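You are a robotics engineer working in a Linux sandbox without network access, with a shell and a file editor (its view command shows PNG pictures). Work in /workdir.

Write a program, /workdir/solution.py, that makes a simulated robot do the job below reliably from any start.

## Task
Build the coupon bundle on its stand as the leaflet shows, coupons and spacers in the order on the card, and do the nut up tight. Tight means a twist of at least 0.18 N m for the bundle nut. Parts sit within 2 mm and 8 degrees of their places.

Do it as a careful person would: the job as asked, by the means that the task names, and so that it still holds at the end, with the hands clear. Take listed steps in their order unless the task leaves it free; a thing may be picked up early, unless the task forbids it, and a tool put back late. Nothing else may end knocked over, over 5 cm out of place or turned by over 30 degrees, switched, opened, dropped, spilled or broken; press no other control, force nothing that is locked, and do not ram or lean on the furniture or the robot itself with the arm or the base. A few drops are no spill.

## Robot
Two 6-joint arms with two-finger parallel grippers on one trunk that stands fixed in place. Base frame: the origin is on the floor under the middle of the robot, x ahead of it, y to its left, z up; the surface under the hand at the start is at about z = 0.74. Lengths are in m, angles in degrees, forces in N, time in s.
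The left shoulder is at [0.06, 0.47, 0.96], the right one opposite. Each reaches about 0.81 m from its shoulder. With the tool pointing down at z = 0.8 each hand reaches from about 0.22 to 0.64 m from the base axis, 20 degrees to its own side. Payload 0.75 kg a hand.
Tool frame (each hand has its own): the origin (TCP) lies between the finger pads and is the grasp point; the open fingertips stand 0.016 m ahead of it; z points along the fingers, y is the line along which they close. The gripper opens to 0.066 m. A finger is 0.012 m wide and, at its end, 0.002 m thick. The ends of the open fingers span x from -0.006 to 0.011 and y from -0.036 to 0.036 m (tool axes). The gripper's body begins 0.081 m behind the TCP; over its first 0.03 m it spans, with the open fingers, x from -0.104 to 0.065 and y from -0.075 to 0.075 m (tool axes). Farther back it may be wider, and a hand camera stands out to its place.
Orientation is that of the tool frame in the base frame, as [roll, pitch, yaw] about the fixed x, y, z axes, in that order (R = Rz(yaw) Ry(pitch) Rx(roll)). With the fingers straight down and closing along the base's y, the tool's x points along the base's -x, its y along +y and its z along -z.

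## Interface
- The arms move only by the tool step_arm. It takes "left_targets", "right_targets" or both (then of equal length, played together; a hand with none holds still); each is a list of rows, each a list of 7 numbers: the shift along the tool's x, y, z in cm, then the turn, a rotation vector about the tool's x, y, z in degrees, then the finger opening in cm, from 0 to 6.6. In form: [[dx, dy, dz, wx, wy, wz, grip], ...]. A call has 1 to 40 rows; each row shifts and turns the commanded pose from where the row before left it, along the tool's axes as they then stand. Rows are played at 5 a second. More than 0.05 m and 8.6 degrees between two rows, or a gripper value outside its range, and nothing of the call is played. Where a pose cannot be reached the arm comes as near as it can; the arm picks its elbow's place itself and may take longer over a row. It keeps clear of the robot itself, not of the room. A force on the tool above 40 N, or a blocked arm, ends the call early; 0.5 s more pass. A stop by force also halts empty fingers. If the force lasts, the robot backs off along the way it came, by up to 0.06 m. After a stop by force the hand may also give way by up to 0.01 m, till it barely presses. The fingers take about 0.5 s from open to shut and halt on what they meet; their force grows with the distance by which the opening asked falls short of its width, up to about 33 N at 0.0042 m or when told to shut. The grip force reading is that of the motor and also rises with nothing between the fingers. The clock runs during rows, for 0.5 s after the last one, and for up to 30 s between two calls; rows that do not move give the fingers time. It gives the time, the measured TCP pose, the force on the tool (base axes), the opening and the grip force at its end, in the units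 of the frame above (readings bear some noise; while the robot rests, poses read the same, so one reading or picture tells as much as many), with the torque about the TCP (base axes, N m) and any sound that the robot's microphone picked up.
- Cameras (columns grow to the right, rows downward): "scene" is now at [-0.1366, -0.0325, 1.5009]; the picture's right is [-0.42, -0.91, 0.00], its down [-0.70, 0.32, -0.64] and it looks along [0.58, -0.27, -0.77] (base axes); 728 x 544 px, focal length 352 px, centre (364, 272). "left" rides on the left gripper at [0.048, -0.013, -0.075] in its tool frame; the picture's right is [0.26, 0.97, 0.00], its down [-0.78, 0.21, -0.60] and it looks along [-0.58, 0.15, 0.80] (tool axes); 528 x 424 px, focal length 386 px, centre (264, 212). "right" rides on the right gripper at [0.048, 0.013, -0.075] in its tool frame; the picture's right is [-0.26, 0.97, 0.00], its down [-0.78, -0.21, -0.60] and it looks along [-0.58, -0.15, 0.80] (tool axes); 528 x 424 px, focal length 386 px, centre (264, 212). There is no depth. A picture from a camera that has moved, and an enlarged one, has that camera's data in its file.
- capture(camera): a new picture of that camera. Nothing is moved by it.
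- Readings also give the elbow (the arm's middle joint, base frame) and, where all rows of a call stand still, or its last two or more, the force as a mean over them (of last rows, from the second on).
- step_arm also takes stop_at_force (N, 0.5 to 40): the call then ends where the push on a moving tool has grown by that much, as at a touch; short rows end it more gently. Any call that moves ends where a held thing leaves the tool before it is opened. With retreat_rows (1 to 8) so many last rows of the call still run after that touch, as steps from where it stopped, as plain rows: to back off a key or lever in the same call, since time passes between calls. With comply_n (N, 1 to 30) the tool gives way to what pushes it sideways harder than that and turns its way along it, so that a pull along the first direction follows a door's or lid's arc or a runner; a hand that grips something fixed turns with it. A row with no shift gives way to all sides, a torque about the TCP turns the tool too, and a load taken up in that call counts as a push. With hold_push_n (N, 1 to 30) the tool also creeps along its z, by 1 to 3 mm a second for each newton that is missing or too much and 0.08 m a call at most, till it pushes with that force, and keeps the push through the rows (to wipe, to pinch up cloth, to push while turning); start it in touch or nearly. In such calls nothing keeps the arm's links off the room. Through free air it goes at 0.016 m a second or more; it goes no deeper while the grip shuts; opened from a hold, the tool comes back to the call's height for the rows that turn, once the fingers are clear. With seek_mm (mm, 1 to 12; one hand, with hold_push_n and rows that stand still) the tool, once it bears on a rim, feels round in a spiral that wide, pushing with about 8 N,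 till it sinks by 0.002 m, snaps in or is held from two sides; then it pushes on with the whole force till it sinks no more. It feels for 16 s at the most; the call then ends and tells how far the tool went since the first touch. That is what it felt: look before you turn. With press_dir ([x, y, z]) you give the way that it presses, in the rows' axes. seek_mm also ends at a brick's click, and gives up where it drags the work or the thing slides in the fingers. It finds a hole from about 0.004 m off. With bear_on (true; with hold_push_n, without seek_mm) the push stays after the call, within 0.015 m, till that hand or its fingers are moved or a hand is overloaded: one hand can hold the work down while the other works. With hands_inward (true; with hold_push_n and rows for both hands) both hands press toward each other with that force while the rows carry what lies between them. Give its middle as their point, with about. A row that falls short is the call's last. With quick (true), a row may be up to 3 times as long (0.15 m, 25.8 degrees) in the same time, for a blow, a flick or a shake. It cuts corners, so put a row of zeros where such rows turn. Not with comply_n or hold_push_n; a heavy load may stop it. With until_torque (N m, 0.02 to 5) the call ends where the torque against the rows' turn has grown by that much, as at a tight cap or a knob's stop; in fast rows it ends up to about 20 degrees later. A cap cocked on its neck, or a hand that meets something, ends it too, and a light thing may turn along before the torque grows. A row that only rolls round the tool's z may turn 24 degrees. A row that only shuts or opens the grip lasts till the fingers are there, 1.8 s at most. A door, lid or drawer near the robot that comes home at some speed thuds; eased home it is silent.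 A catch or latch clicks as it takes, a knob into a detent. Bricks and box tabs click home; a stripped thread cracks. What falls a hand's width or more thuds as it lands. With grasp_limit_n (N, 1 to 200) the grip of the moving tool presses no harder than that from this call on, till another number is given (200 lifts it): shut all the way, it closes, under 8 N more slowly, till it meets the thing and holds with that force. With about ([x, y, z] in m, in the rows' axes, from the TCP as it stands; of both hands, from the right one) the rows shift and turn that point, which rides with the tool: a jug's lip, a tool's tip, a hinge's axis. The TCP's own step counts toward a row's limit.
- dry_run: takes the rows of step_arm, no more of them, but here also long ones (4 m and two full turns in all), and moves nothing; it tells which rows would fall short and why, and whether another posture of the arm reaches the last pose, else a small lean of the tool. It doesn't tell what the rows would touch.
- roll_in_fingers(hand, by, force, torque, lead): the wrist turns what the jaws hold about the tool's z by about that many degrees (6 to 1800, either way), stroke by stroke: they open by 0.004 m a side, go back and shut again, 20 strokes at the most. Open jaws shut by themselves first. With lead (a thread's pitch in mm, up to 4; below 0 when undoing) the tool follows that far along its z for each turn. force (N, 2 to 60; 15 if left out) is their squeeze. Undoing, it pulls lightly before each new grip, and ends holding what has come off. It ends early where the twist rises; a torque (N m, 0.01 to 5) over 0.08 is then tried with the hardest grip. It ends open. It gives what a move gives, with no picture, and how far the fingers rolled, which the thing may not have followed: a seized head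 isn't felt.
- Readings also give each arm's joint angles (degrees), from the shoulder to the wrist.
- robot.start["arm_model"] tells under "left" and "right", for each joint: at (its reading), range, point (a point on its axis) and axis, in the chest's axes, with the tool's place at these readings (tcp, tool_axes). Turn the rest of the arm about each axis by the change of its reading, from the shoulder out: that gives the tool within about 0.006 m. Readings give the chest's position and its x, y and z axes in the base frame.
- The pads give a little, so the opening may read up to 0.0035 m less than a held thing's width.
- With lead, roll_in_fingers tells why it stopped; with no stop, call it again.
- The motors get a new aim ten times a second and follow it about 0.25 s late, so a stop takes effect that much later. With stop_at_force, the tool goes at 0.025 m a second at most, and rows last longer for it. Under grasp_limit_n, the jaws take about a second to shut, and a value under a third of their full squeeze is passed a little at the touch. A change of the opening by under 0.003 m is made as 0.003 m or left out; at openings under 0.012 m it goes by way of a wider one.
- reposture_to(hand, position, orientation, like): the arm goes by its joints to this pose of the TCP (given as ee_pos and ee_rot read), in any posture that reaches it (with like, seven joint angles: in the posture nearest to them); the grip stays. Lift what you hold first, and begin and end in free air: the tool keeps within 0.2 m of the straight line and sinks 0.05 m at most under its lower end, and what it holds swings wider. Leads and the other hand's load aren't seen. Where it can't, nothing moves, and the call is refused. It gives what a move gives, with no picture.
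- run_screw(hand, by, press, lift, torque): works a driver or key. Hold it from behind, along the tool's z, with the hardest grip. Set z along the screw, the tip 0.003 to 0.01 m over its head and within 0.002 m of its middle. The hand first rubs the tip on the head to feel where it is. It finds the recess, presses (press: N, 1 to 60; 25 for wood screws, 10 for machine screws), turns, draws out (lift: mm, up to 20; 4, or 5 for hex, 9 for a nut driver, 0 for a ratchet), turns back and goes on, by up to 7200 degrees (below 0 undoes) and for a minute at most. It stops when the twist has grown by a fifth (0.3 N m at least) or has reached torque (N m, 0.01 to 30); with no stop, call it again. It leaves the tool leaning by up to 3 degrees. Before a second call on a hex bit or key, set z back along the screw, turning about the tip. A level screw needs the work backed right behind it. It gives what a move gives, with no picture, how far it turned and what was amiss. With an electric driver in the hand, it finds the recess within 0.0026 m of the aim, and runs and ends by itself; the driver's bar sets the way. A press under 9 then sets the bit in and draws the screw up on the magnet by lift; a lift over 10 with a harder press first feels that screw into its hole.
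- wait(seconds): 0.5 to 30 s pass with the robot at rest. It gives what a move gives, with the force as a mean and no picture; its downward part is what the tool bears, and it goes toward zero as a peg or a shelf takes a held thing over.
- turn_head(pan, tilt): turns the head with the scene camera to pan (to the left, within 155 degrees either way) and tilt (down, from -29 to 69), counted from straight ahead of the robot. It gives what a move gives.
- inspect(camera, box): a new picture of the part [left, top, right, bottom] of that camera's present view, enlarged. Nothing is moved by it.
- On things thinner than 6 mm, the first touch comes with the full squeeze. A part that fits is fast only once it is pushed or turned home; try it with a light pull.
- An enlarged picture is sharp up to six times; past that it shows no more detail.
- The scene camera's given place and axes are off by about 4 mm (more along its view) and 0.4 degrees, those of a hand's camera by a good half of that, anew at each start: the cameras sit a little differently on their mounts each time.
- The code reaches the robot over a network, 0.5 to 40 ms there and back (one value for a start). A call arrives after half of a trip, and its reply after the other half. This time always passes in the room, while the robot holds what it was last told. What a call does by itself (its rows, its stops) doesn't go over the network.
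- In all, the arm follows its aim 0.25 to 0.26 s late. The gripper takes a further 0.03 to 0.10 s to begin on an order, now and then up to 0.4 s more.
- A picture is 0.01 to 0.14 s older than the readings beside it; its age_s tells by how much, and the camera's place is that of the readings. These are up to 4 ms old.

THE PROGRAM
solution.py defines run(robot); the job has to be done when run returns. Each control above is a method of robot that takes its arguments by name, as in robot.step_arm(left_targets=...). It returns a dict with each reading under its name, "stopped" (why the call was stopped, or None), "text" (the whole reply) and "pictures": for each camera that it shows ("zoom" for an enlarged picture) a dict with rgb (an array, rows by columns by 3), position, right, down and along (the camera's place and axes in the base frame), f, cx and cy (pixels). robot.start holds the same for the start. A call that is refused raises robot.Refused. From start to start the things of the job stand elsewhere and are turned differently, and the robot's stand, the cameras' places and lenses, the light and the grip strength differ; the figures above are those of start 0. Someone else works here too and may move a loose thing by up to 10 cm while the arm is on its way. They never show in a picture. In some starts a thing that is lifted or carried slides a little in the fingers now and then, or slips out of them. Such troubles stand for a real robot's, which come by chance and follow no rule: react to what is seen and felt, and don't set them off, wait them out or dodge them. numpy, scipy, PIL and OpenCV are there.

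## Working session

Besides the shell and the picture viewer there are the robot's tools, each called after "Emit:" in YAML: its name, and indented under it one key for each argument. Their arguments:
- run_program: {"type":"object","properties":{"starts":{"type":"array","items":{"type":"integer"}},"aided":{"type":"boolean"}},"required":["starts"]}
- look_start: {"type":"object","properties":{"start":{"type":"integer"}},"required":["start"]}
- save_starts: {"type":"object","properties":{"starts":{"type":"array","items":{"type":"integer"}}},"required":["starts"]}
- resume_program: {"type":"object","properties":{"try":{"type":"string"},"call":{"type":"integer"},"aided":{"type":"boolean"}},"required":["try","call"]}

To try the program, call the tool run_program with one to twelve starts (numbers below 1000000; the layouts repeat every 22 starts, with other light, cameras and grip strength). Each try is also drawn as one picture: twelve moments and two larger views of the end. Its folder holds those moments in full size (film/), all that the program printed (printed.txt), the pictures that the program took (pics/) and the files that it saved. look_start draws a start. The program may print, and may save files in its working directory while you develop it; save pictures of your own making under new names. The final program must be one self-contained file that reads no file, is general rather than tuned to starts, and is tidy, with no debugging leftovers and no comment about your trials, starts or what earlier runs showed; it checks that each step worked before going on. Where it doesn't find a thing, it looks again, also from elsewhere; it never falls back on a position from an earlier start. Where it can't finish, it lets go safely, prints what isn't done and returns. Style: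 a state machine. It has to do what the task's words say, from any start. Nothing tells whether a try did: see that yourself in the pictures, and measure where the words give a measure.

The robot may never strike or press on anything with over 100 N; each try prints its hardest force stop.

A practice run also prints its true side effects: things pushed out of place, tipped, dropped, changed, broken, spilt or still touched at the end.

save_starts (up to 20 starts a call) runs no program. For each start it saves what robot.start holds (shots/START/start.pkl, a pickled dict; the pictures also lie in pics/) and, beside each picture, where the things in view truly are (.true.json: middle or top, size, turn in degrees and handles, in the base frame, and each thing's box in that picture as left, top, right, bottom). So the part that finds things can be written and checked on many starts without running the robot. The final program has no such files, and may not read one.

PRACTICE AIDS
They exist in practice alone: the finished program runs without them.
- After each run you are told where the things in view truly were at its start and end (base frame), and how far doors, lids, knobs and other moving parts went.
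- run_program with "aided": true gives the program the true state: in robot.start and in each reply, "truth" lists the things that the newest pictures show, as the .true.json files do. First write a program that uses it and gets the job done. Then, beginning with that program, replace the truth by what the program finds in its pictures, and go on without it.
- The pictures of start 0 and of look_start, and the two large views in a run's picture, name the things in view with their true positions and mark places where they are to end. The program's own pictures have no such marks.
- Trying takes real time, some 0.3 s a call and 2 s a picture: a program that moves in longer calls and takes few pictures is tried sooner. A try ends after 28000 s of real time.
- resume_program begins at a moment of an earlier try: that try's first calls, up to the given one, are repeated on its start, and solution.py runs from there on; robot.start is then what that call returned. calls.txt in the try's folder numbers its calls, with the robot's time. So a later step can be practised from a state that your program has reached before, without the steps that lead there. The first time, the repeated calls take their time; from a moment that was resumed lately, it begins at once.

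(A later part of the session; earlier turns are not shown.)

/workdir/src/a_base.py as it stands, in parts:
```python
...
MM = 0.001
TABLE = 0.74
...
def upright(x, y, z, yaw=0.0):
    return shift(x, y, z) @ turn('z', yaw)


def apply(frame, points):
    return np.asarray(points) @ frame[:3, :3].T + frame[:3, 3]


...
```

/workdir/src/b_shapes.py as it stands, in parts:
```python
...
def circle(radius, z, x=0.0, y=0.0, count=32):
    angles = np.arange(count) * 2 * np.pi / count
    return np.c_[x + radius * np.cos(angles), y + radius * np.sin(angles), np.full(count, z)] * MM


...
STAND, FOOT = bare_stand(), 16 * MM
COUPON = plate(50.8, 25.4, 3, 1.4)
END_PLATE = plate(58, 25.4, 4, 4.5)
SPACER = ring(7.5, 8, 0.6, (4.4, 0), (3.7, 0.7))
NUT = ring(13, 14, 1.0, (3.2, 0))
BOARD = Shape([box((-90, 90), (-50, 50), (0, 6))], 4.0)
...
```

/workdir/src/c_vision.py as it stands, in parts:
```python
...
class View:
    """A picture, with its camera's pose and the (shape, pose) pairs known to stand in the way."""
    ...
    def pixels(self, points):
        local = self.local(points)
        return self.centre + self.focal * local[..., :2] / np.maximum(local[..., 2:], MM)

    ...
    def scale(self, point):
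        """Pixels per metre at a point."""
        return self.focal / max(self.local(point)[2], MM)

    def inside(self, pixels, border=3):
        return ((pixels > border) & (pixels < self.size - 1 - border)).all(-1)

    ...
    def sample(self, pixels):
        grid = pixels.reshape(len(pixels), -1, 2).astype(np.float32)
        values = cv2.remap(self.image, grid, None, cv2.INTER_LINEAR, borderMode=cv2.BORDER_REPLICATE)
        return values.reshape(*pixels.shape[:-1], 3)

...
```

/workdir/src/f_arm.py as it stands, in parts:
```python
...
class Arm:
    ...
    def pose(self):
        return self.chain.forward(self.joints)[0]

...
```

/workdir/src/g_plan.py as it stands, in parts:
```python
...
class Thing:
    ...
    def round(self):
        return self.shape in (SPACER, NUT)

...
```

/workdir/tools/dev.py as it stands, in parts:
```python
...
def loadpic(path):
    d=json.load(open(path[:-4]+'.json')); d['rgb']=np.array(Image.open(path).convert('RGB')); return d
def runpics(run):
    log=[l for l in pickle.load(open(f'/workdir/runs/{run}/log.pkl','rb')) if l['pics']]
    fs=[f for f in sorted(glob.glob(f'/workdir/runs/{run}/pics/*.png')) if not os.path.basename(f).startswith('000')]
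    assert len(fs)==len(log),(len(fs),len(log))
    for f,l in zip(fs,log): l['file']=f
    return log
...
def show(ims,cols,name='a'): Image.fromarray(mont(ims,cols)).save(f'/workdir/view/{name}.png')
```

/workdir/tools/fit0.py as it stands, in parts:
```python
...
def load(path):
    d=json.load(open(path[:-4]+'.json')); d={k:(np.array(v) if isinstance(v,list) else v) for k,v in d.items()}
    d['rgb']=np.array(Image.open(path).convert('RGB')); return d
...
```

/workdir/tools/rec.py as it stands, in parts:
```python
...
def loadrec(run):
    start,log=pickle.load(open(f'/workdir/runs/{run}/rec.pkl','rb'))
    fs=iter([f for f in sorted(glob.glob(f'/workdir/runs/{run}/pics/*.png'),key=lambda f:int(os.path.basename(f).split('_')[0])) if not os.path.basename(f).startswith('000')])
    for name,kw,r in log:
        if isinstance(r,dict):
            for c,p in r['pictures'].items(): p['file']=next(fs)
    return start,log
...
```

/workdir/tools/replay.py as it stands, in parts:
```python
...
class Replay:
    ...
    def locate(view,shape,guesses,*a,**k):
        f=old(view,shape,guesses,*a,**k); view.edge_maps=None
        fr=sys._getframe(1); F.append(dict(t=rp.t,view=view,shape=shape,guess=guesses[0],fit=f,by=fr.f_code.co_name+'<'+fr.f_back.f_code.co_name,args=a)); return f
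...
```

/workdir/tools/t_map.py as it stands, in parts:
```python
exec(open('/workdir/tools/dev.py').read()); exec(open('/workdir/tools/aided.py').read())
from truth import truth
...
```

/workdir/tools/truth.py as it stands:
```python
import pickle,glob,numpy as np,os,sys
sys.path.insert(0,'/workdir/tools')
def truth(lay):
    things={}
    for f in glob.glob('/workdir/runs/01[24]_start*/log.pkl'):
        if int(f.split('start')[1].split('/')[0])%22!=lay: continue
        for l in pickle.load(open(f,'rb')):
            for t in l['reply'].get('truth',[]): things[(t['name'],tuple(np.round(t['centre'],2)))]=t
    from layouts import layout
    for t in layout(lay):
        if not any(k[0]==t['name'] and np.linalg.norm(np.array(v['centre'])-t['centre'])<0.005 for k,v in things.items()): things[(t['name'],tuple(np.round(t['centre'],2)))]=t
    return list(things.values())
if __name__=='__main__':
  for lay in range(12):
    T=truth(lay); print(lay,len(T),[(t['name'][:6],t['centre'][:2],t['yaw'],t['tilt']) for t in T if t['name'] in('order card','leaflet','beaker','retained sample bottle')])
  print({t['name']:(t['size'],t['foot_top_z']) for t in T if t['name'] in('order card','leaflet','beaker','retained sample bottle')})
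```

View /workdir/start0/pics/000_scene.png

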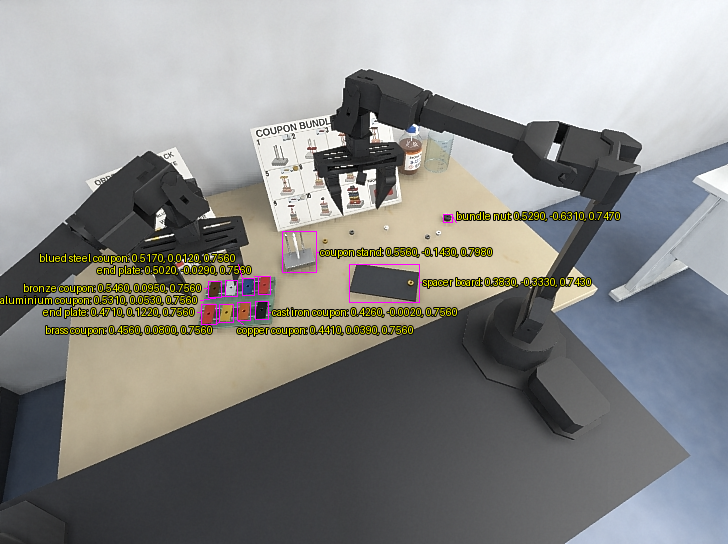

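```bash
cd /workdir && cat tools/mont.py tools/layouts.py; cat > tools/sv.py <<'EOF'
exec(open('/workdir/tools/rec.py').read().split("if __name__")[0])
def survey_data(lay):
    """pictures (full, tiles, card) and truth of a layout"""
    T={}
    if lay<12:
        L=runpics(f'012_start{22+lay}'); P=[loadpic(l['file']) for l in L]
        for l in L:
            for t in l['reply'].get('truth',[]): T[(t['name'],*np.round(t['centre'],2))]=t
        return P,list(T.values()),[l.get('tag') for l in L]
    start,log=loadrec(f'016_start{lay}'); P=[]
    for n,k,r in log:
        for t in r.get('truth',[]) if isinstance(r,dict) else []: T[(t['name'],*np.round(t['centre'],2))]=t
        for c,p in r['pictures'].items():
            if c in('scene','zoom') and n!='turn_head': P.append({**p,'rgb':np.array(Image.open(p['file']).convert('RGB'))})
    return P,list(T.values()),None
if __name__=='__main__':
    for lay in(0,12):
        P,T,tags=survey_data(lay); print(len(P),len(T),tags,[(p['rgb'].shape,round(p['f'])) for p in P])
    show([cv2.resize(p['rgb'],None,fx=.6,fy=.6,interpolation=cv2.INTER_AREA) for p in P],4)
EOF
python3 tools/sv.py
```

```text
import pickle,numpy as np,cv2,sys
from PIL import Image
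def mont(ims,cols):
    h=max(i.shape[0] for i in ims); w=max(i.shape[1] for i in ims)
    rows=(len(ims)+cols-1)//cols
    M=np.zeros((rows*h,cols*w,3),np.uint8)
    for k,i in enumerate(ims):
        M[k//cols*h:k//cols*h+i.shape[0],k%cols*w:k%cols*w+i.shape[1]]=i
    return M
if __name__=='__main__':
    for j,rng in enumerate([range(0,12),range(12,24)]):
        ims=[]
        for s in rng:
            d=pickle.load(open(f'shots/{s}/start.pkl','rb'))
            im=d['pictures']['scene']['rgb'][60:380,80:680].copy()
            cv2.putText(im,str(s),(5,25),0,0.9,(255,0,0),2)
            ims.append(im)
        Image.fromarray(mont(ims,3)).save(f'view/m{j}.png')
import json,numpy as np
def layout(s):
    things={}
    for ss in (s,s+22):
      for c in ['scene','left','right']:
        try: d=json.load(open(f'/workdir/shots/{ss}/pics/000_{c}.true.json'))
        except: continue
        for t in d['things']:
            things[(t['name'],tuple(t['centre']))]=t
    return list(things.values())
if __name__=='__main__':
  for s in range(22):
    T=layout(s)
    def dd(t): 
        p=np.array(t['centre'][:2]); return np.hypot(*(p-[0.06,0.47])),np.hypot(*(p-[0.06,-0.47]))
    st=[t for t in T if t['name']=='coupon stand'][0]
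    cp=[min(dd(t)) for t in T if t['name'].endswith('coupon') or t['name']=='end plate']
    cl=[dd(t)[0] for t in T if t['name'].endswith('coupon') or t['name']=='end plate']
    sp=[min(dd(t)) for t in T if t['name'].endswith('spacer')]
    nut=[np.round(dd(t),2) for t in T if t['name'].endswith('nut')]
    print(s,'stand L/R',np.round(dd(st),3),'yaw',st['yaw'],'coupon max',round(max(cp),3),'L',round(max(cl),3),'spacers',np.round(sorted(sp)[::-1],2),nut)
12 18 ['full', 'tile', 'tile', 'tile', 'tile', 'tile', 'tile', 'tile', 'tile', 'back', 'back', 'back'] [((544, 728, 3), 306), ((544, 728, 3), 1474), ((544, 728, 3), 1515), ((544, 728, 3), 1538), ((544, 728, 3), 1570), ((544, 728, 3), 1811), ((544, 728, 3), 1831), ((544, 728, 3), 1872), ((544, 728, 3), 1915), ((544, 728, 3), 1327), ((544, 728, 3), 1354), ((544, 728, 3), 1385)]
10 16 None [((544, 728, 3), 276), ((544, 728, 3), 1322), ((544, 728, 3), 1425), ((544, 728, 3), 1415), ((544, 728, 3), 1248), ((544, 728, 3), 1647), ((544, 728, 3), 1647), ((544, 728, 3), 1650), ((544, 728, 3), 1632), ((544, 728, 3), 910)]
```

View /workdir/view/a.png

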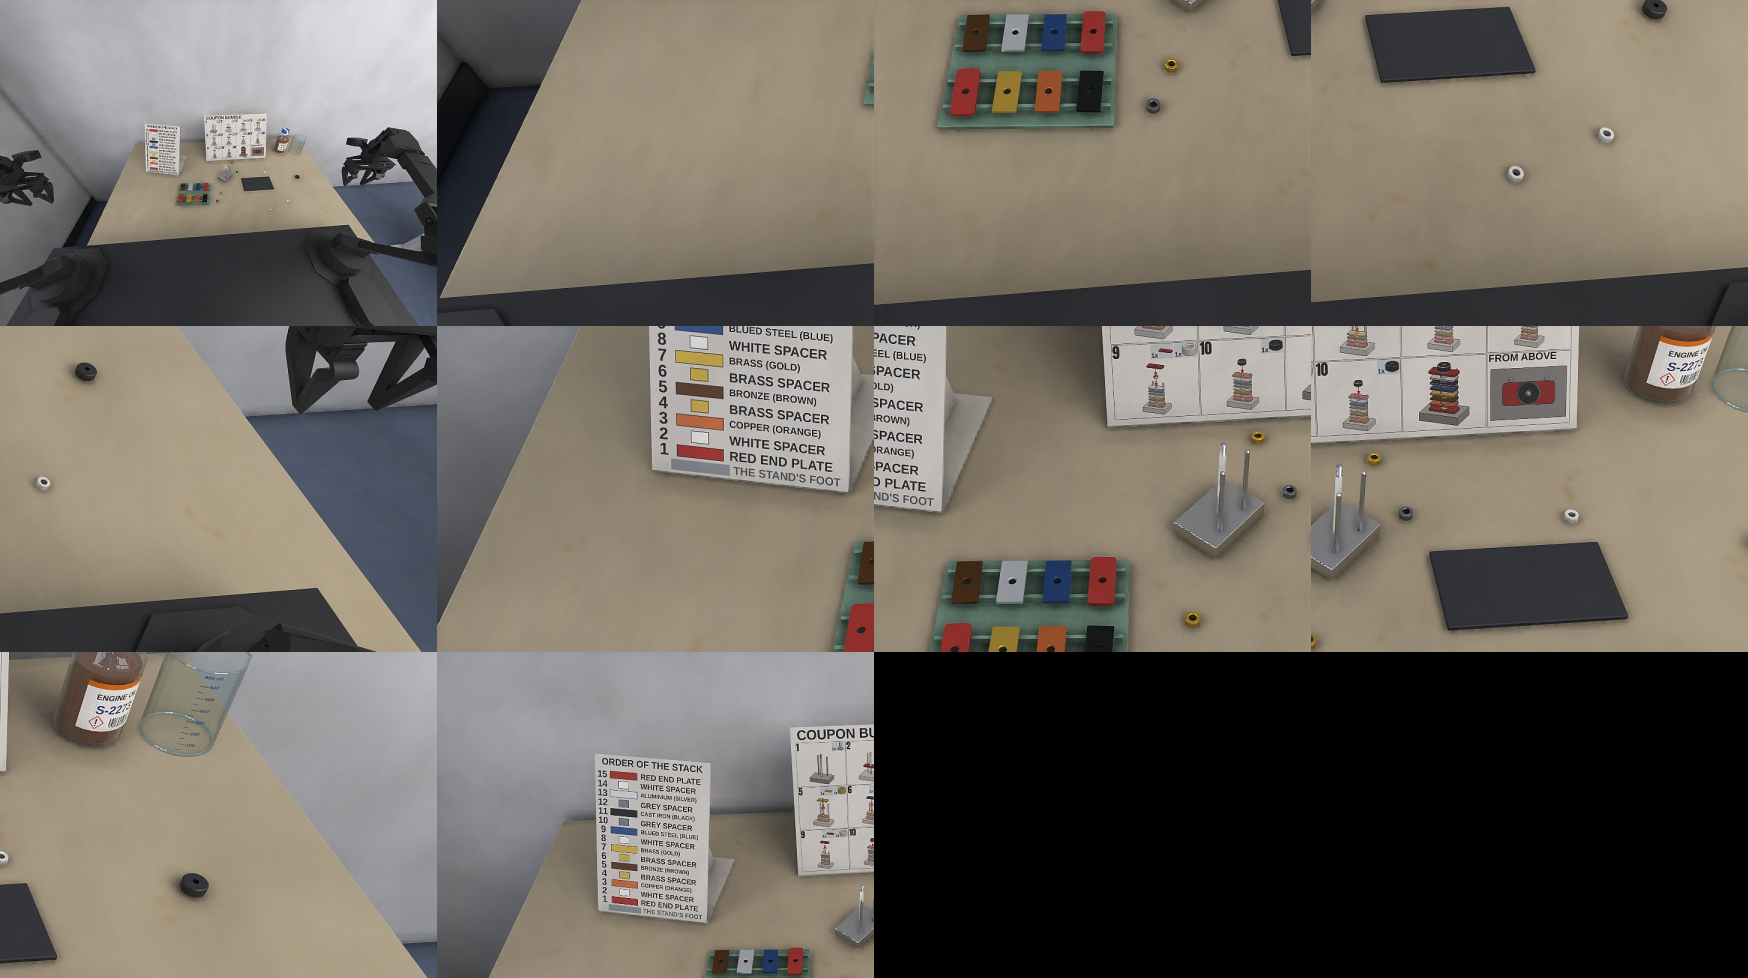

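```bash
cd /workdir && cat > tools/x1.py <<'EOF'
exec(open('/workdir/tools/sv.py').read().split("if __name__")[0])
ims=[]
for lay in range(22):
    P,T,tags=survey_data(lay)
    from truth import truth
    nut=[t for t in T+truth(lay) if t['name']=='bundle nut']
    if not nut: continue
    c=np.array(nut[0]['centre'])
    best=None
    for p in P[1:9]:
        v=View(p); u=v.pixels(c)
        if v.inside(u,45) and (best is None or v.scale(c)>best[0]): best=(v.scale(c),p,u)
    if best:
        u=best[2].astype(int); im=best[1]['rgb'][u[1]-40:u[1]+40,u[0]-40:u[0]+40]
        ims.append(cv2.resize((255*(im/255.)**0.55).astype(np.uint8),None,fx=2.5,fy=2.5,interpolation=cv2.INTER_CUBIC))
print(nut[0])
show(ims,8)
P,T,tags=survey_data(5)
show([p['rgb'] for p in P[-3:]],3,'b')
EOF
python3 tools/x1.py
```

```text
Traceback (most recent call last):
  File "/workdir/tools/x1.py", line 1, in <module>
    exec(open('/workdir/tools/sv.py').read().split("if __name__")[0])
    ~~~~^^^^^^^^^^^^^^^^^^^^^^^^^^^^^^^^^^^^^^^^^^^^^^^^^^^^^^^^^^^^^
  File "<string>", line 1
    exec(open('/workdir/tools/rec.py').read().split("
                                                    ^
SyntaxError: unterminated string literal (detected at line 1)
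```

```bash
cd /workdir && python3 - <<'EOF'
s=open('tools/sv.py').read()
s=s.replace('''exec(open('/workdir/tools/rec.py').read().split("if __name__")[0])''','''exec(open('/workdir/tools/rec.py').read().split("if __na"+"me__")[0])''').split("if __name__=='__main__':")[0]
open('tools/sv.py','w').write(s)
EOF
sed -i "1s/.*/exec(open('\/workdir\/tools\/sv.py').read())/" tools/x1.py; python3 tools/x1.py
```

```text
{'name': 'bundle nut', 'centre': [0.593, 0.02, 0.747], 'size': [0.026, 0.026, 0.014], 'yaw': 24.0, 'tilt': 0, 'foot_top_z': [0.74, 0.754]}
```

View /workdir/view/a.png

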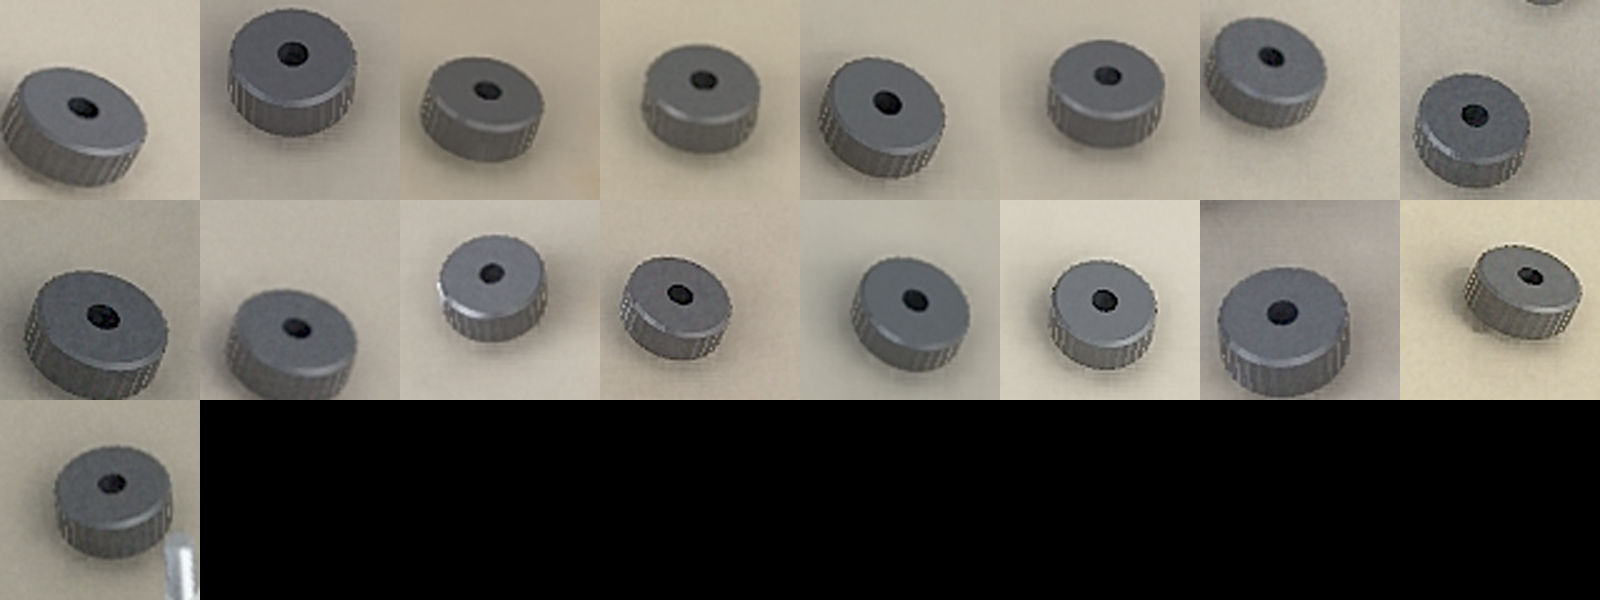

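View /workdir/view/b.png

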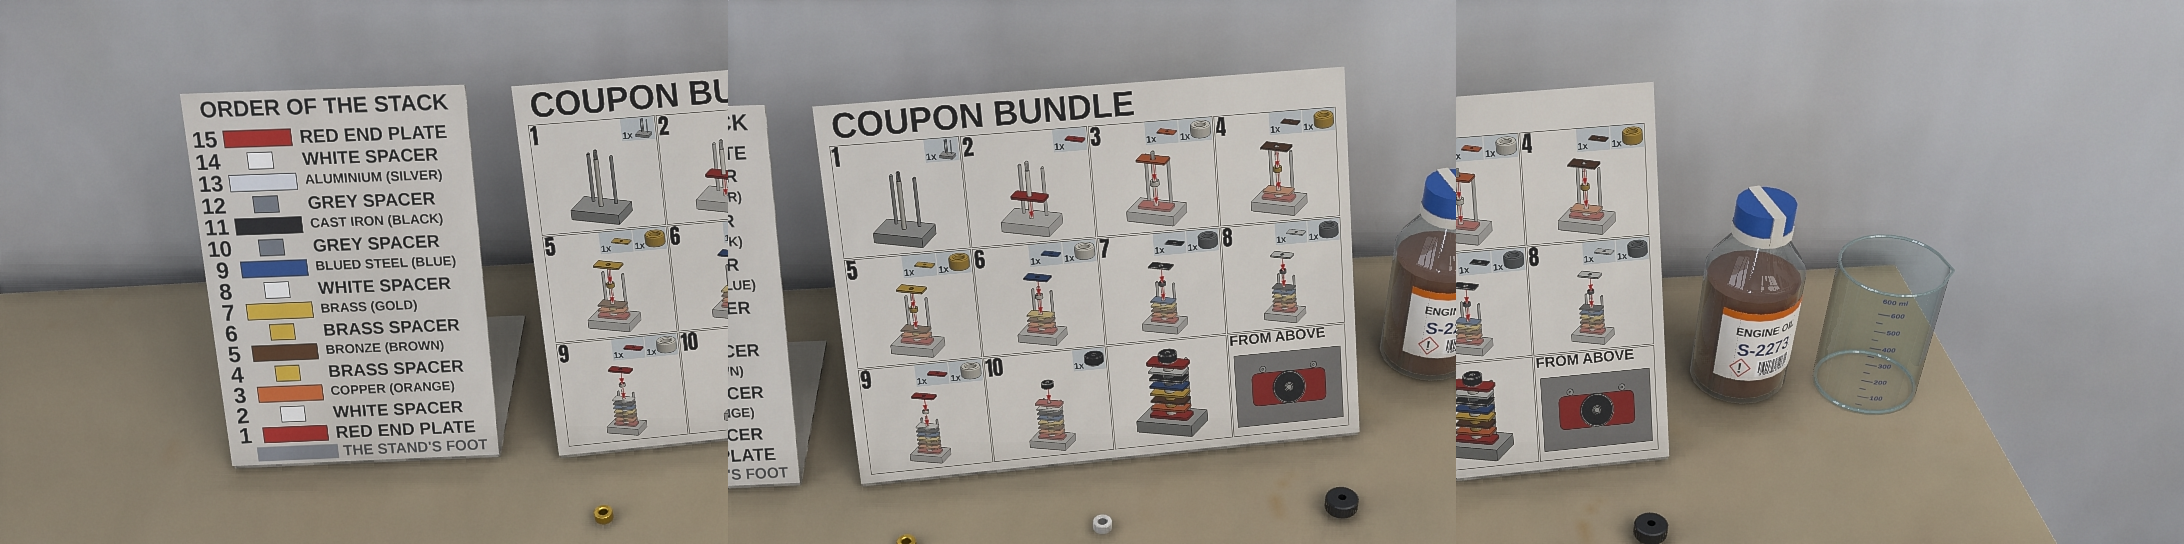

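```bash
cd /workdir && cat > tools/mk_sv.py <<'EOF'
exec(open('/workdir/tools/sv.py').read())
from truth import truth
D={}
for lay in range(22):
    P,T,tags=survey_data(lay)
    for t in truth(lay):
        if not any(k['name']==t['name'] and norm(np.subtract(k['centre'],t['centre']))<0.12 and (not k['name'].endswith(('spacer','plate')) or norm(np.subtract(k['centre'],t['centre']))<0.008) for k in T): T.append(t)
    U=[]
    for t in T:
        if not any(k['name']==t['name'] and norm(np.subtract(k['centre'],t['centre']))<0.008 for k in U): U.append(t)
    D[lay]=(P,U)
    from collections import Counter
    c=Counter(t['name'] for t in U); print(lay,len(U),sum(v for k,v in c.items() if k.endswith('spacer')),sum(v for k,v in c.items() if k.endswith(('coupon','plate'))),[k for k in c if not k.endswith(('spacer','coupon','plate'))])
pickle.dump(D,open('/workdir/view/sv.pkl','wb'))
EOF
python3 tools/mk_sv.py; ls -la view/sv.pkl
```

```text
0 18 7 8 ['coupon stand', 'bundle nut', 'spacer board']
1 17 7 8 ['coupon stand', 'bundle nut']
2 20 7 8 ['coupon stand', 'bundle nut', 'spacer board', 'ribbed board', 'leaflet']
3 19 7 8 ['coupon stand', 'bundle nut', 'ribbed board', 'spacer board']
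4 17 7 8 ['coupon stand', 'bundle nut']
5 21 7 8 ['coupon stand', 'bundle nut', 'ribbed board', 'spacer board', 'leaflet', 'order card']
6 18 7 8 ['coupon stand', 'bundle nut', 'spacer board']
7 17 7 8 ['coupon stand', 'bundle nut']
8 18 7 8 ['coupon stand', 'bundle nut', 'ribbed board']
9 16 7 8 ['coupon stand']
10 19 7 8 ['coupon stand', 'bundle nut', 'spacer board', 'ribbed board']
11 20 7 8 ['coupon stand', 'bundle nut', 'spacer board', 'ribbed board', 'retained sample bottle']
12 16 7 8 ['coupon stand']
13 17 7 8 ['coupon stand', 'bundle nut']
14 16 7 8 ['coupon stand']
15 19 7 8 ['coupon stand', 'bundle nut', 'ribbed board', 'spacer board']
16 16 7 8 ['coupon stand']
17 16 7 8 ['coupon stand']
18 17 7 8 ['coupon stand', 'bundle nut']
19 17 7 8 ['coupon stand', 'bundle nut']
20 17 7 8 ['coupon stand', 'bundle nut']
21 17 7 8 ['coupon stand', 'bundle nut']
-rw-r--r-- 1 agent agent 290034097 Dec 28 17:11 view/sv.pkl
```

```bash
cd /workdir && cat > tools/x2.py <<'EOF'
exec(open('/workdir/tools/dev.py').read())
D=pickle.load(open('/workdir/view/sv.pkl','rb'))
def mosaic(views,x=(0.2,0.84),y=(-0.8,0.54)):
    grid=np.stack(np.meshgrid(np.arange(x[1],x[0],-MM),np.arange(y[1],y[0],-MM),[TABLE],indexing='ij'),-1)[:,:,0]
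    out=np.zeros(grid.shape,np.uint8); best=np.zeros(grid.shape[:2])
    for v in views:
        u=v.pixels(grid); m=np.minimum(u,v.size-1-u).min(-1)
        im=cv2.remap(v.rgb,u.astype(np.float32),None,cv2.INTER_LINEAR)
        out[m>best]=im[m>best]; best=np.maximum(best,m)
    return out
ims=[]
for lay in range(22):
    P,T=D[lay]; im=mosaic([View(p) for p in P[1:9]]); im=cv2.resize(im,None,fx=.37,fy=.37,interpolation=cv2.INTER_AREA); cv2.putText(im,str(lay),(3,15),0,.5,(255,255,0)); ims.append(im)
show(ims,4)
EOF
python3 tools/x2.py
```

```text
(no output)
```

View /workdir/view/a.png

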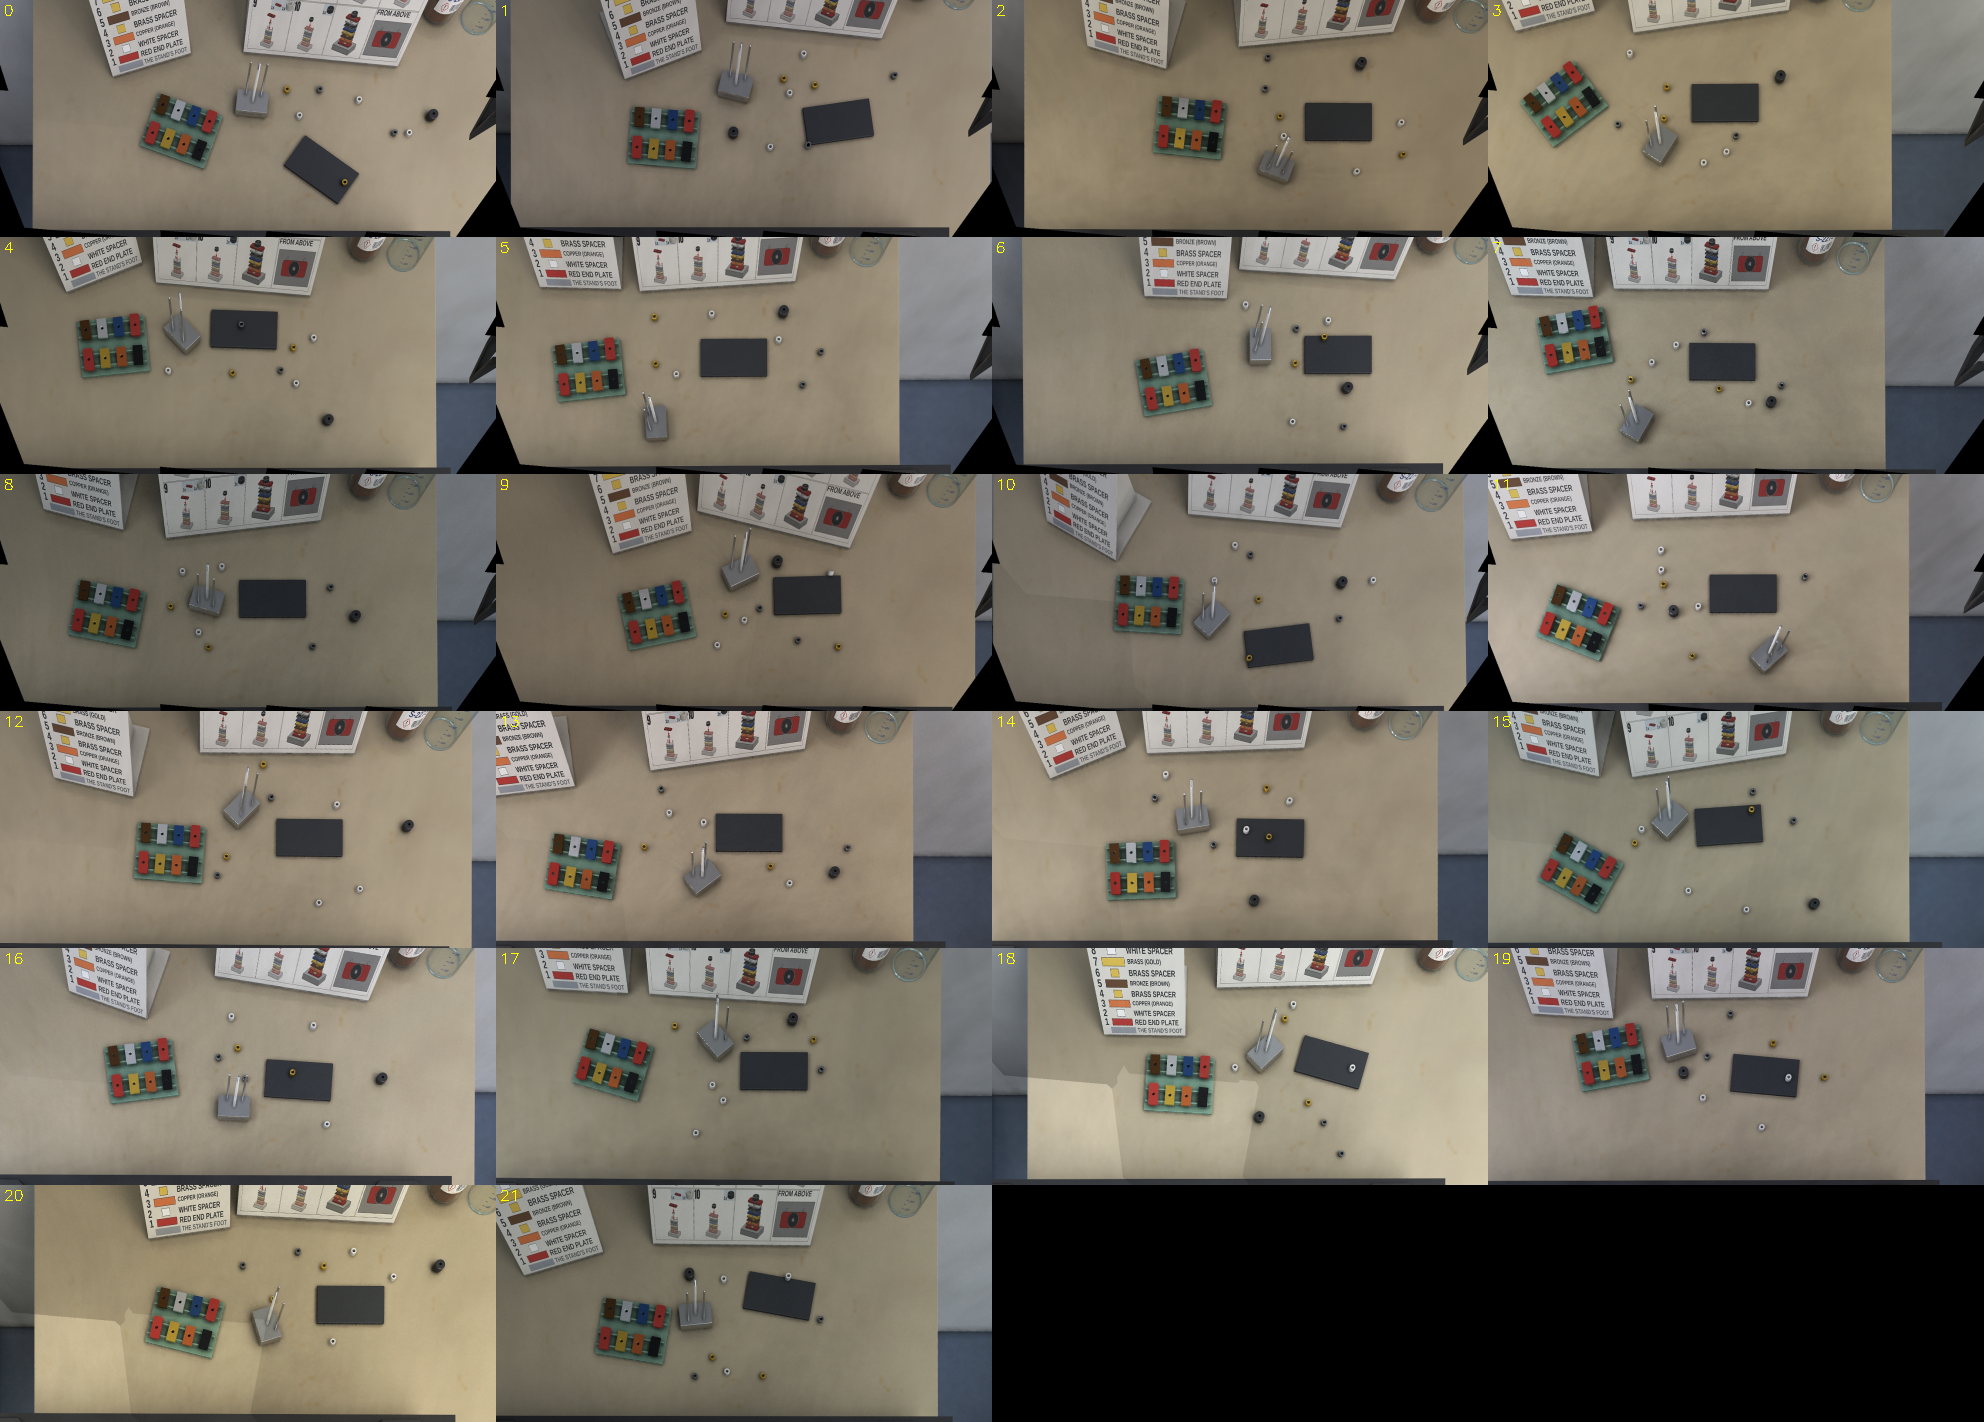

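```bash
cd /workdir && cat > tools/x3.py <<'EOF'
exec(open('/workdir/tools/dev.py').read())
D=pickle.load(open('/workdir/view/sv.pkl','rb'))
from collections import defaultdict
S=defaultdict(list)
M=np.array([[1/3,1/3,1/3],[1,-1,0],[.5,.5,-1]])
for lay in range(22):
    P,T=D[lay]; V=[View(p) for p in P[1:9]]
    def best(c): return max(V,key=lambda v:np.minimum(v.pixels(c),v.size-v.pixels(c)).min())
    G=np.array([[x,y,TABLE] for x in np.arange(.25,.62,.02) for y in np.arange(-.5,.3,.02)])
    g=np.array([best(p).sample(best(p).pixels(p[None]))[0] for p in G]); tab=np.median(g,0); S['table abs'].append(M@tab)
    for t in T:
        n=t['name']; c=np.array(t['centre']); v=best(c)
        sh=SPACER if n.endswith(' spacer') else COUPON if n.endswith('coupon') else END_PLATE if n=='end plate' else NUT if n=='bundle nut' else STAND if n=='coupon stand' else BOARD if n=='spacer board' else None
        if sh is None or t['tilt']>10: continue
        g0=upright(c[0],c[1],TABLE if sh is STAND else c[2]-sh.height/2,t['yaw'])
        f=locate(v,sh,[g0],0.012,(8,8,0.5,.5,.5,3))
        S['score '+('spacer' if sh is SPACER else 'plate' if sh in(COUPON,END_PLATE) else n)].append(np.r_[f.score,(f.pose[:2,3]-c[:2])*1000])
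        pts=circle(5.8,8) if sh is SPACER else circle(25,16) if sh in(STAND,BOARD) else circle(9,sh.height*1000)
        d=norm(G-c,axis=1); near=(d<0.16)&(norm(g-tab,axis=1)<0.5)
        S[n].append(M@(np.median(v.sample(v.pixels(apply(f.pose,pts))),0)-np.median(g[near],0)))
        if n=='blued steel coupon': S['rack'].append(M@(np.median(v.sample(v.pixels(apply(f.pose,circle(45,-8)))),0)-np.median(g[near],0)))
for k,a in S.items():
    a=np.array(a); print(f'{k:22s}',len(a),np.median(a,0).round(2),a.min(0).round(2),a.max(0).round(2), np.percentile(a[:,0],10).round(2))
EOF
python3 tools/x3.py
```

```text
table abs              22 [4.94 0.07 0.16] [4.68 0.03 0.12] [5.11 0.1  0.27] 4.79
score coupon stand     22 [ 0.68 -1.38  0.66] [  0.57 -14.84 -11.16] [ 0.78 11.23  7.02] 0.6
coupon stand           22 [-0.12 -0.09 -0.2 ] [-0.23 -0.09 -0.22] [-0.06 -0.07 -0.18] -0.2
score plate            176 [ 0.8  -2.76  0.71] [  0.53 -18.8  -10.38] [0.9  8.63 7.6 ] 0.71
end plate              44 [-0.6   0.89  0.37] [-0.66  0.84  0.34] [-0.55  0.97  0.45] -0.65
score spacer           152 [ 0.7  -2.79  2.03] [  0.52 -19.65 -12.2 ] [ 0.85 10.23  9.35] 0.63
plastic spacer         65 [ 0.37 -0.07 -0.17] [ 0.3  -0.07 -0.19] [ 0.43 -0.06 -0.12] 0.34
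copper coupon          22 [-0.49  0.51  0.63] [-0.57  0.49  0.61] [-0.35  0.53  0.66] -0.53
brass spacer           44 [-0.33  0.11  0.67] [-0.45  0.09  0.01] [-0.08  0.12  0.73] -0.39
bronze coupon          22 [-1.04  0.28  0.43] [-1.09  0.26  0.4 ] [-0.74  0.56  0.6 ] -1.09
brass coupon           22 [-0.27  0.11  0.72] [-0.37  0.09  0.69] [-0.11  0.12  0.74] -0.34
blued steel coupon     22 [-0.73 -0.51 -0.88] [-0.87 -0.53 -0.9 ] [-0.6  -0.48 -0.83] -0.77
rack                   22 [-0.16  0.03 -0.01] [-0.2  -0.07 -0.06] [-0.08  0.1   0.04] -0.18
cast iron coupon       22 [-1.41 -0.09 -0.25] [-1.53 -0.11 -0.27] [-1.25 -0.08 -0.21] -1.47
steel spacer           43 [-0.44 -0.1  -0.24] [-0.5  -0.11 -0.28] [-0.27 -0.08 -0.18] -0.47
aluminium coupon       22 [ 0.13 -0.08 -0.21] [ 0.08 -0.1  -0.23] [ 0.25 -0.08 -0.19] 0.1
score bundle nut       17 [ 0.71 -2.78  3.88] [  0.62 -14.16  -6.41] [ 0.75  8.58 10.41] 0.65
bundle nut             17 [-0.89 -0.09 -0.23] [-0.95 -0.11 -0.25] [-0.76 -0.08 -0.23] -0.93
score spacer board     8 [ 0.92 -1.39  1.6 ] [ 0.64 -9.59 -2.54] [0.97 9.26 6.66] 0.79
spacer board           8 [-0.84 -0.11 -0.25] [-0.87 -0.11 -0.27] [-0.8  -0.1  -0.25] -0.87
```

```bash
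cd /workdir && grep -n "stud\|lift\|down\| to " runs/015_start1/printed.txt runs/015_start7/printed.txt | cut -c1-220 | head; python3 tools/t_track.py 015_start1 22 60 | cut -c1-170; echo; python3 tools/t_track.py 015_start7 22 45 | cut -c1-170
```

```text
runs/015_start1/printed.txt:7:   9.1 right to [0.27 0.  ] cost 2.437115336630109
runs/015_start1/printed.txt:14:  26.4 stud 0.0051
runs/015_start1/printed.txt:15:  33.8 lift False [[-0.02 -4.68 -2.47  0.08 -0.38  0.1 ]
runs/015_start7/printed.txt:7:   8.8 left to [0.31 0.  ] cost 0.11765684857509605
runs/015_start7/printed.txt:14:  33.5 stud 0.0051
runs/015_start7/printed.txt:15:  36.7 lift True [[-0.02 -3.67 -2.37 -0.01 -0.05  0.11]
runs/015_start7/printed.txt:17:  42.4 down [-0.73  2.73  0.26  0.45  0.1   0.05]
22 22.2 r z 0.9078 q [ 34.   38.3  65.4   2.4  50.6 -15.6] e [ 0.24 -0.88 -0.61 -0.02 -0.48  0.52] tau [-0.09  0.29  0.95 -0.07  0.64 -0.04]
23 23.9 r z 0.8844 q [ 34.6  45.4  57.    2.1  51.5 -14.6] e [ 0.28 -0.35 -1.6  -0.06  0.32  0.61] tau [-0.45 -0.25  0.79 -0.14  0.75 -0.04]
24 25.2 r z 0.8646 q [ 34.8  49.1  53.8   2.   51.3 -14.4] e [ 0.24 -0.67 -0.97 -0.01 -0.5   0.58] tau [ 0.14 -0.12  0.69 -0.02  0.66 -0.04]
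25 26.4 r z 0.8645 q [ 34.9  49.1  53.8   1.9  51.2 -13.9] e [ 0.16 -0.72 -0.91  0.11 -0.42  0.07] tau [-0.31 -1.1   0.48 -0.09  0.89 -0.02]
26 27.7 r z 0.8770 q [ 34.9  48.9  51.    1.6  56.4 -13.2] e [ 0.21 -3.17 -1.3  -0.12 -0.73  0.34] tau [-0.05  4.31  2.74 -0.07  0.73 -0.03]
27 29.0 r z 0.8782 q [ 34.9  48.9  51.    1.3  56.1 -13.2] e [-0.11 -3.79 -1.25  0.23 -0.88 -0.36] tau [-0.16  4.25  2.18 -0.13  0.26 -0.03]
28 30.3 r z 0.8792 q [ 34.9  48.9  50.9   1.7  55.9 -13.4] e [-0.28 -4.16 -0.82  0.11 -0.9  -0.27] tau [-0.13  4.69  2.12 -0.05  0.02  0.01]
29 31.2 r z 0.8773 q [ 34.9  48.9  51.2   1.6  55.5 -13.3] e [-0.31 -4.58 -0.44 -0.03 -0.53 -0.34] tau [-0.15  4.44  1.21 -0.08 -0.69  0.04]
30 32.5 r z 0.8781 q [ 34.9  48.8  51.3   1.5  55.8 -13.3] e [-0.3  -4.78 -1.54  0.02 -0.4  -0.35] tau [ 0.2   5.21  2.38 -0.03  0.03 -0.04]
31 33.8 r z 0.8827 q [ 34.9  48.8  50.6   1.5  56.  -13.4] e [-0.3  -5.1  -0.92  0.13 -0.98 -0.23] tau [ 0.31  4.88  1.48  0.07 -0.63 -0.01]
32 35.6 r z 0.8645 q [ 39.7  43.2  63.8   0.4  51.2 -10.5] e [0. 0. 0. 0. 0. 0.] tau [1.59 0.43 1.54 0.37 1.12 0.05]

21 24.4 l z 0.9174 q [51.7 17.4 94.5  0.  66.9 22.8] e [-0.02 -1.48 -0.32 -0.12  0.11 -0.19] tau [ 0.11 -0.15 -1.06  0.08 -0.65  0.02]
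22 25.6 l z 0.9177 q [51.7 17.4 94.4 -0.  67.2 22.9] e [-0.05 -1.48 -0.24 -0.1  -0.18 -0.23] tau [ 0.03  0.03 -0.59  0.05 -0.4   0.01]
23 27.3 l z 0.8799 q [51.3 23.2 93.1 -0.  63.1 22. ] e [-0.22 -0.66 -0.5  -0.09 -0.31 -0.12] tau [-0.25  0.06  0.54 -0.05  0.39  0.05]
24 28.6 l z 0.8632 q [51.3 24.4 94.6 -0.1 60.  21.9] e [-0.28 -0.5   0.19  0.02 -0.38  0.45] tau [ 0.07 -0.49 -0.51 -0.01 -0.13 -0.01]
25 29.6 l z 0.8614 q [51.2 24.5 94.8  0.1 59.8 22.1] e [-0.31 -0.53  0.16  0.07 -0.26  0.39] tau [-0.14 -0.41 -0.36 -0.08 -0.06 -0.04]
26 30.5 l z 0.8583 q [51.1 24.6 95.4  0.1 59.5 22.1] e [-0.26 -0.57 -0.34 -0.24  0.05  0.05] tau [-0.13 -0.29 -0.43 -0.1  -0.16 -0.04]
27 31.4 l z 0.8582 q [51.1 24.6 95.5 -0.1 59.7 22.2] e [-0.2  -0.93 -1.12 -0.04  0.15 -0.27] tau [0.33 0.32 0.74 0.13 0.38 0.01]
28 32.4 l z 0.8600 q [51.  24.6 95.1 -0.  60.  22.1] e [-0.04 -0.85 -0.88  0.17 -0.13 -0.22] tau [ 0.57  0.    0.32  0.17  0.2  -0.01]
29 33.5 l z 0.8599 q [51.1 24.6 95.1  0.2 59.7 22.1] e [-0.07 -0.82 -0.95 -0.11  0.12 -0.21] tau [-0.22 -0.17  0.08 -0.08  0.15  0.03]
30 34.9 l z 0.8780 q [51.1 23.1 93.6  0.4 64.2 22.1] e [-0.09 -2.71 -1.53 -0.12  0.33  0.  ] tau [ 0.09  3.37  2.07  0.01 -0.04  0.01]
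31 35.8 l z 0.8847 q [51.  22.5 93.2  0.4 64.7 22.1] e [-0.   -2.6  -1.29 -0.29 -0.02  0.12] tau [ 0.46  3.17  1.44  0.22 -0.35  0.02]
32 36.7 l z 0.8871 q [51.1 22.3 93.   0.2 64.7 22.2] e [ 0.18 -2.67 -1.15 -0.16 -0.33  0.19] tau [ 0.05  3.39  2.14  0.03  0.03 -0.01]
33 39.7 l z 0.8822 q [ 62.1  41.   61.5  -0.   77.5 -26.5] e [ 0.24 -0.84 -1.92 -0.12  0.22 -0.29] tau [-0.03  3.74  2.89  0.07  0.73  0.03]
34 41.4 l z 0.8602 q [ 62.1  42.3  63.6  -0.1  74.1 -26.6] e [ 0.25 -0.55 -0.88  0.11 -0.4  -0.29] tau [-1.03 -4.11 -1.69 -0.44  0.57 -0.  ]
35 42.4 l z 0.8603 q [ 62.2  42.3  63.6  -0.1  74.1 -26.6] e [ 0.19 -0.39 -1.45  0.27 -0.42 -0.26] tau [ 0.07 -0.49  1.15 -0.02  1.29  0.05]
36 43.5 l z 0.8618 q [ 62.2  42.3  63.2  -0.   73.8 -26.6] e [ 0.16 -0.42 -1.09  0.18 -0.12 -0.27] tau [-0.18  0.19  0.76 -0.03  0.59  0.03]
```

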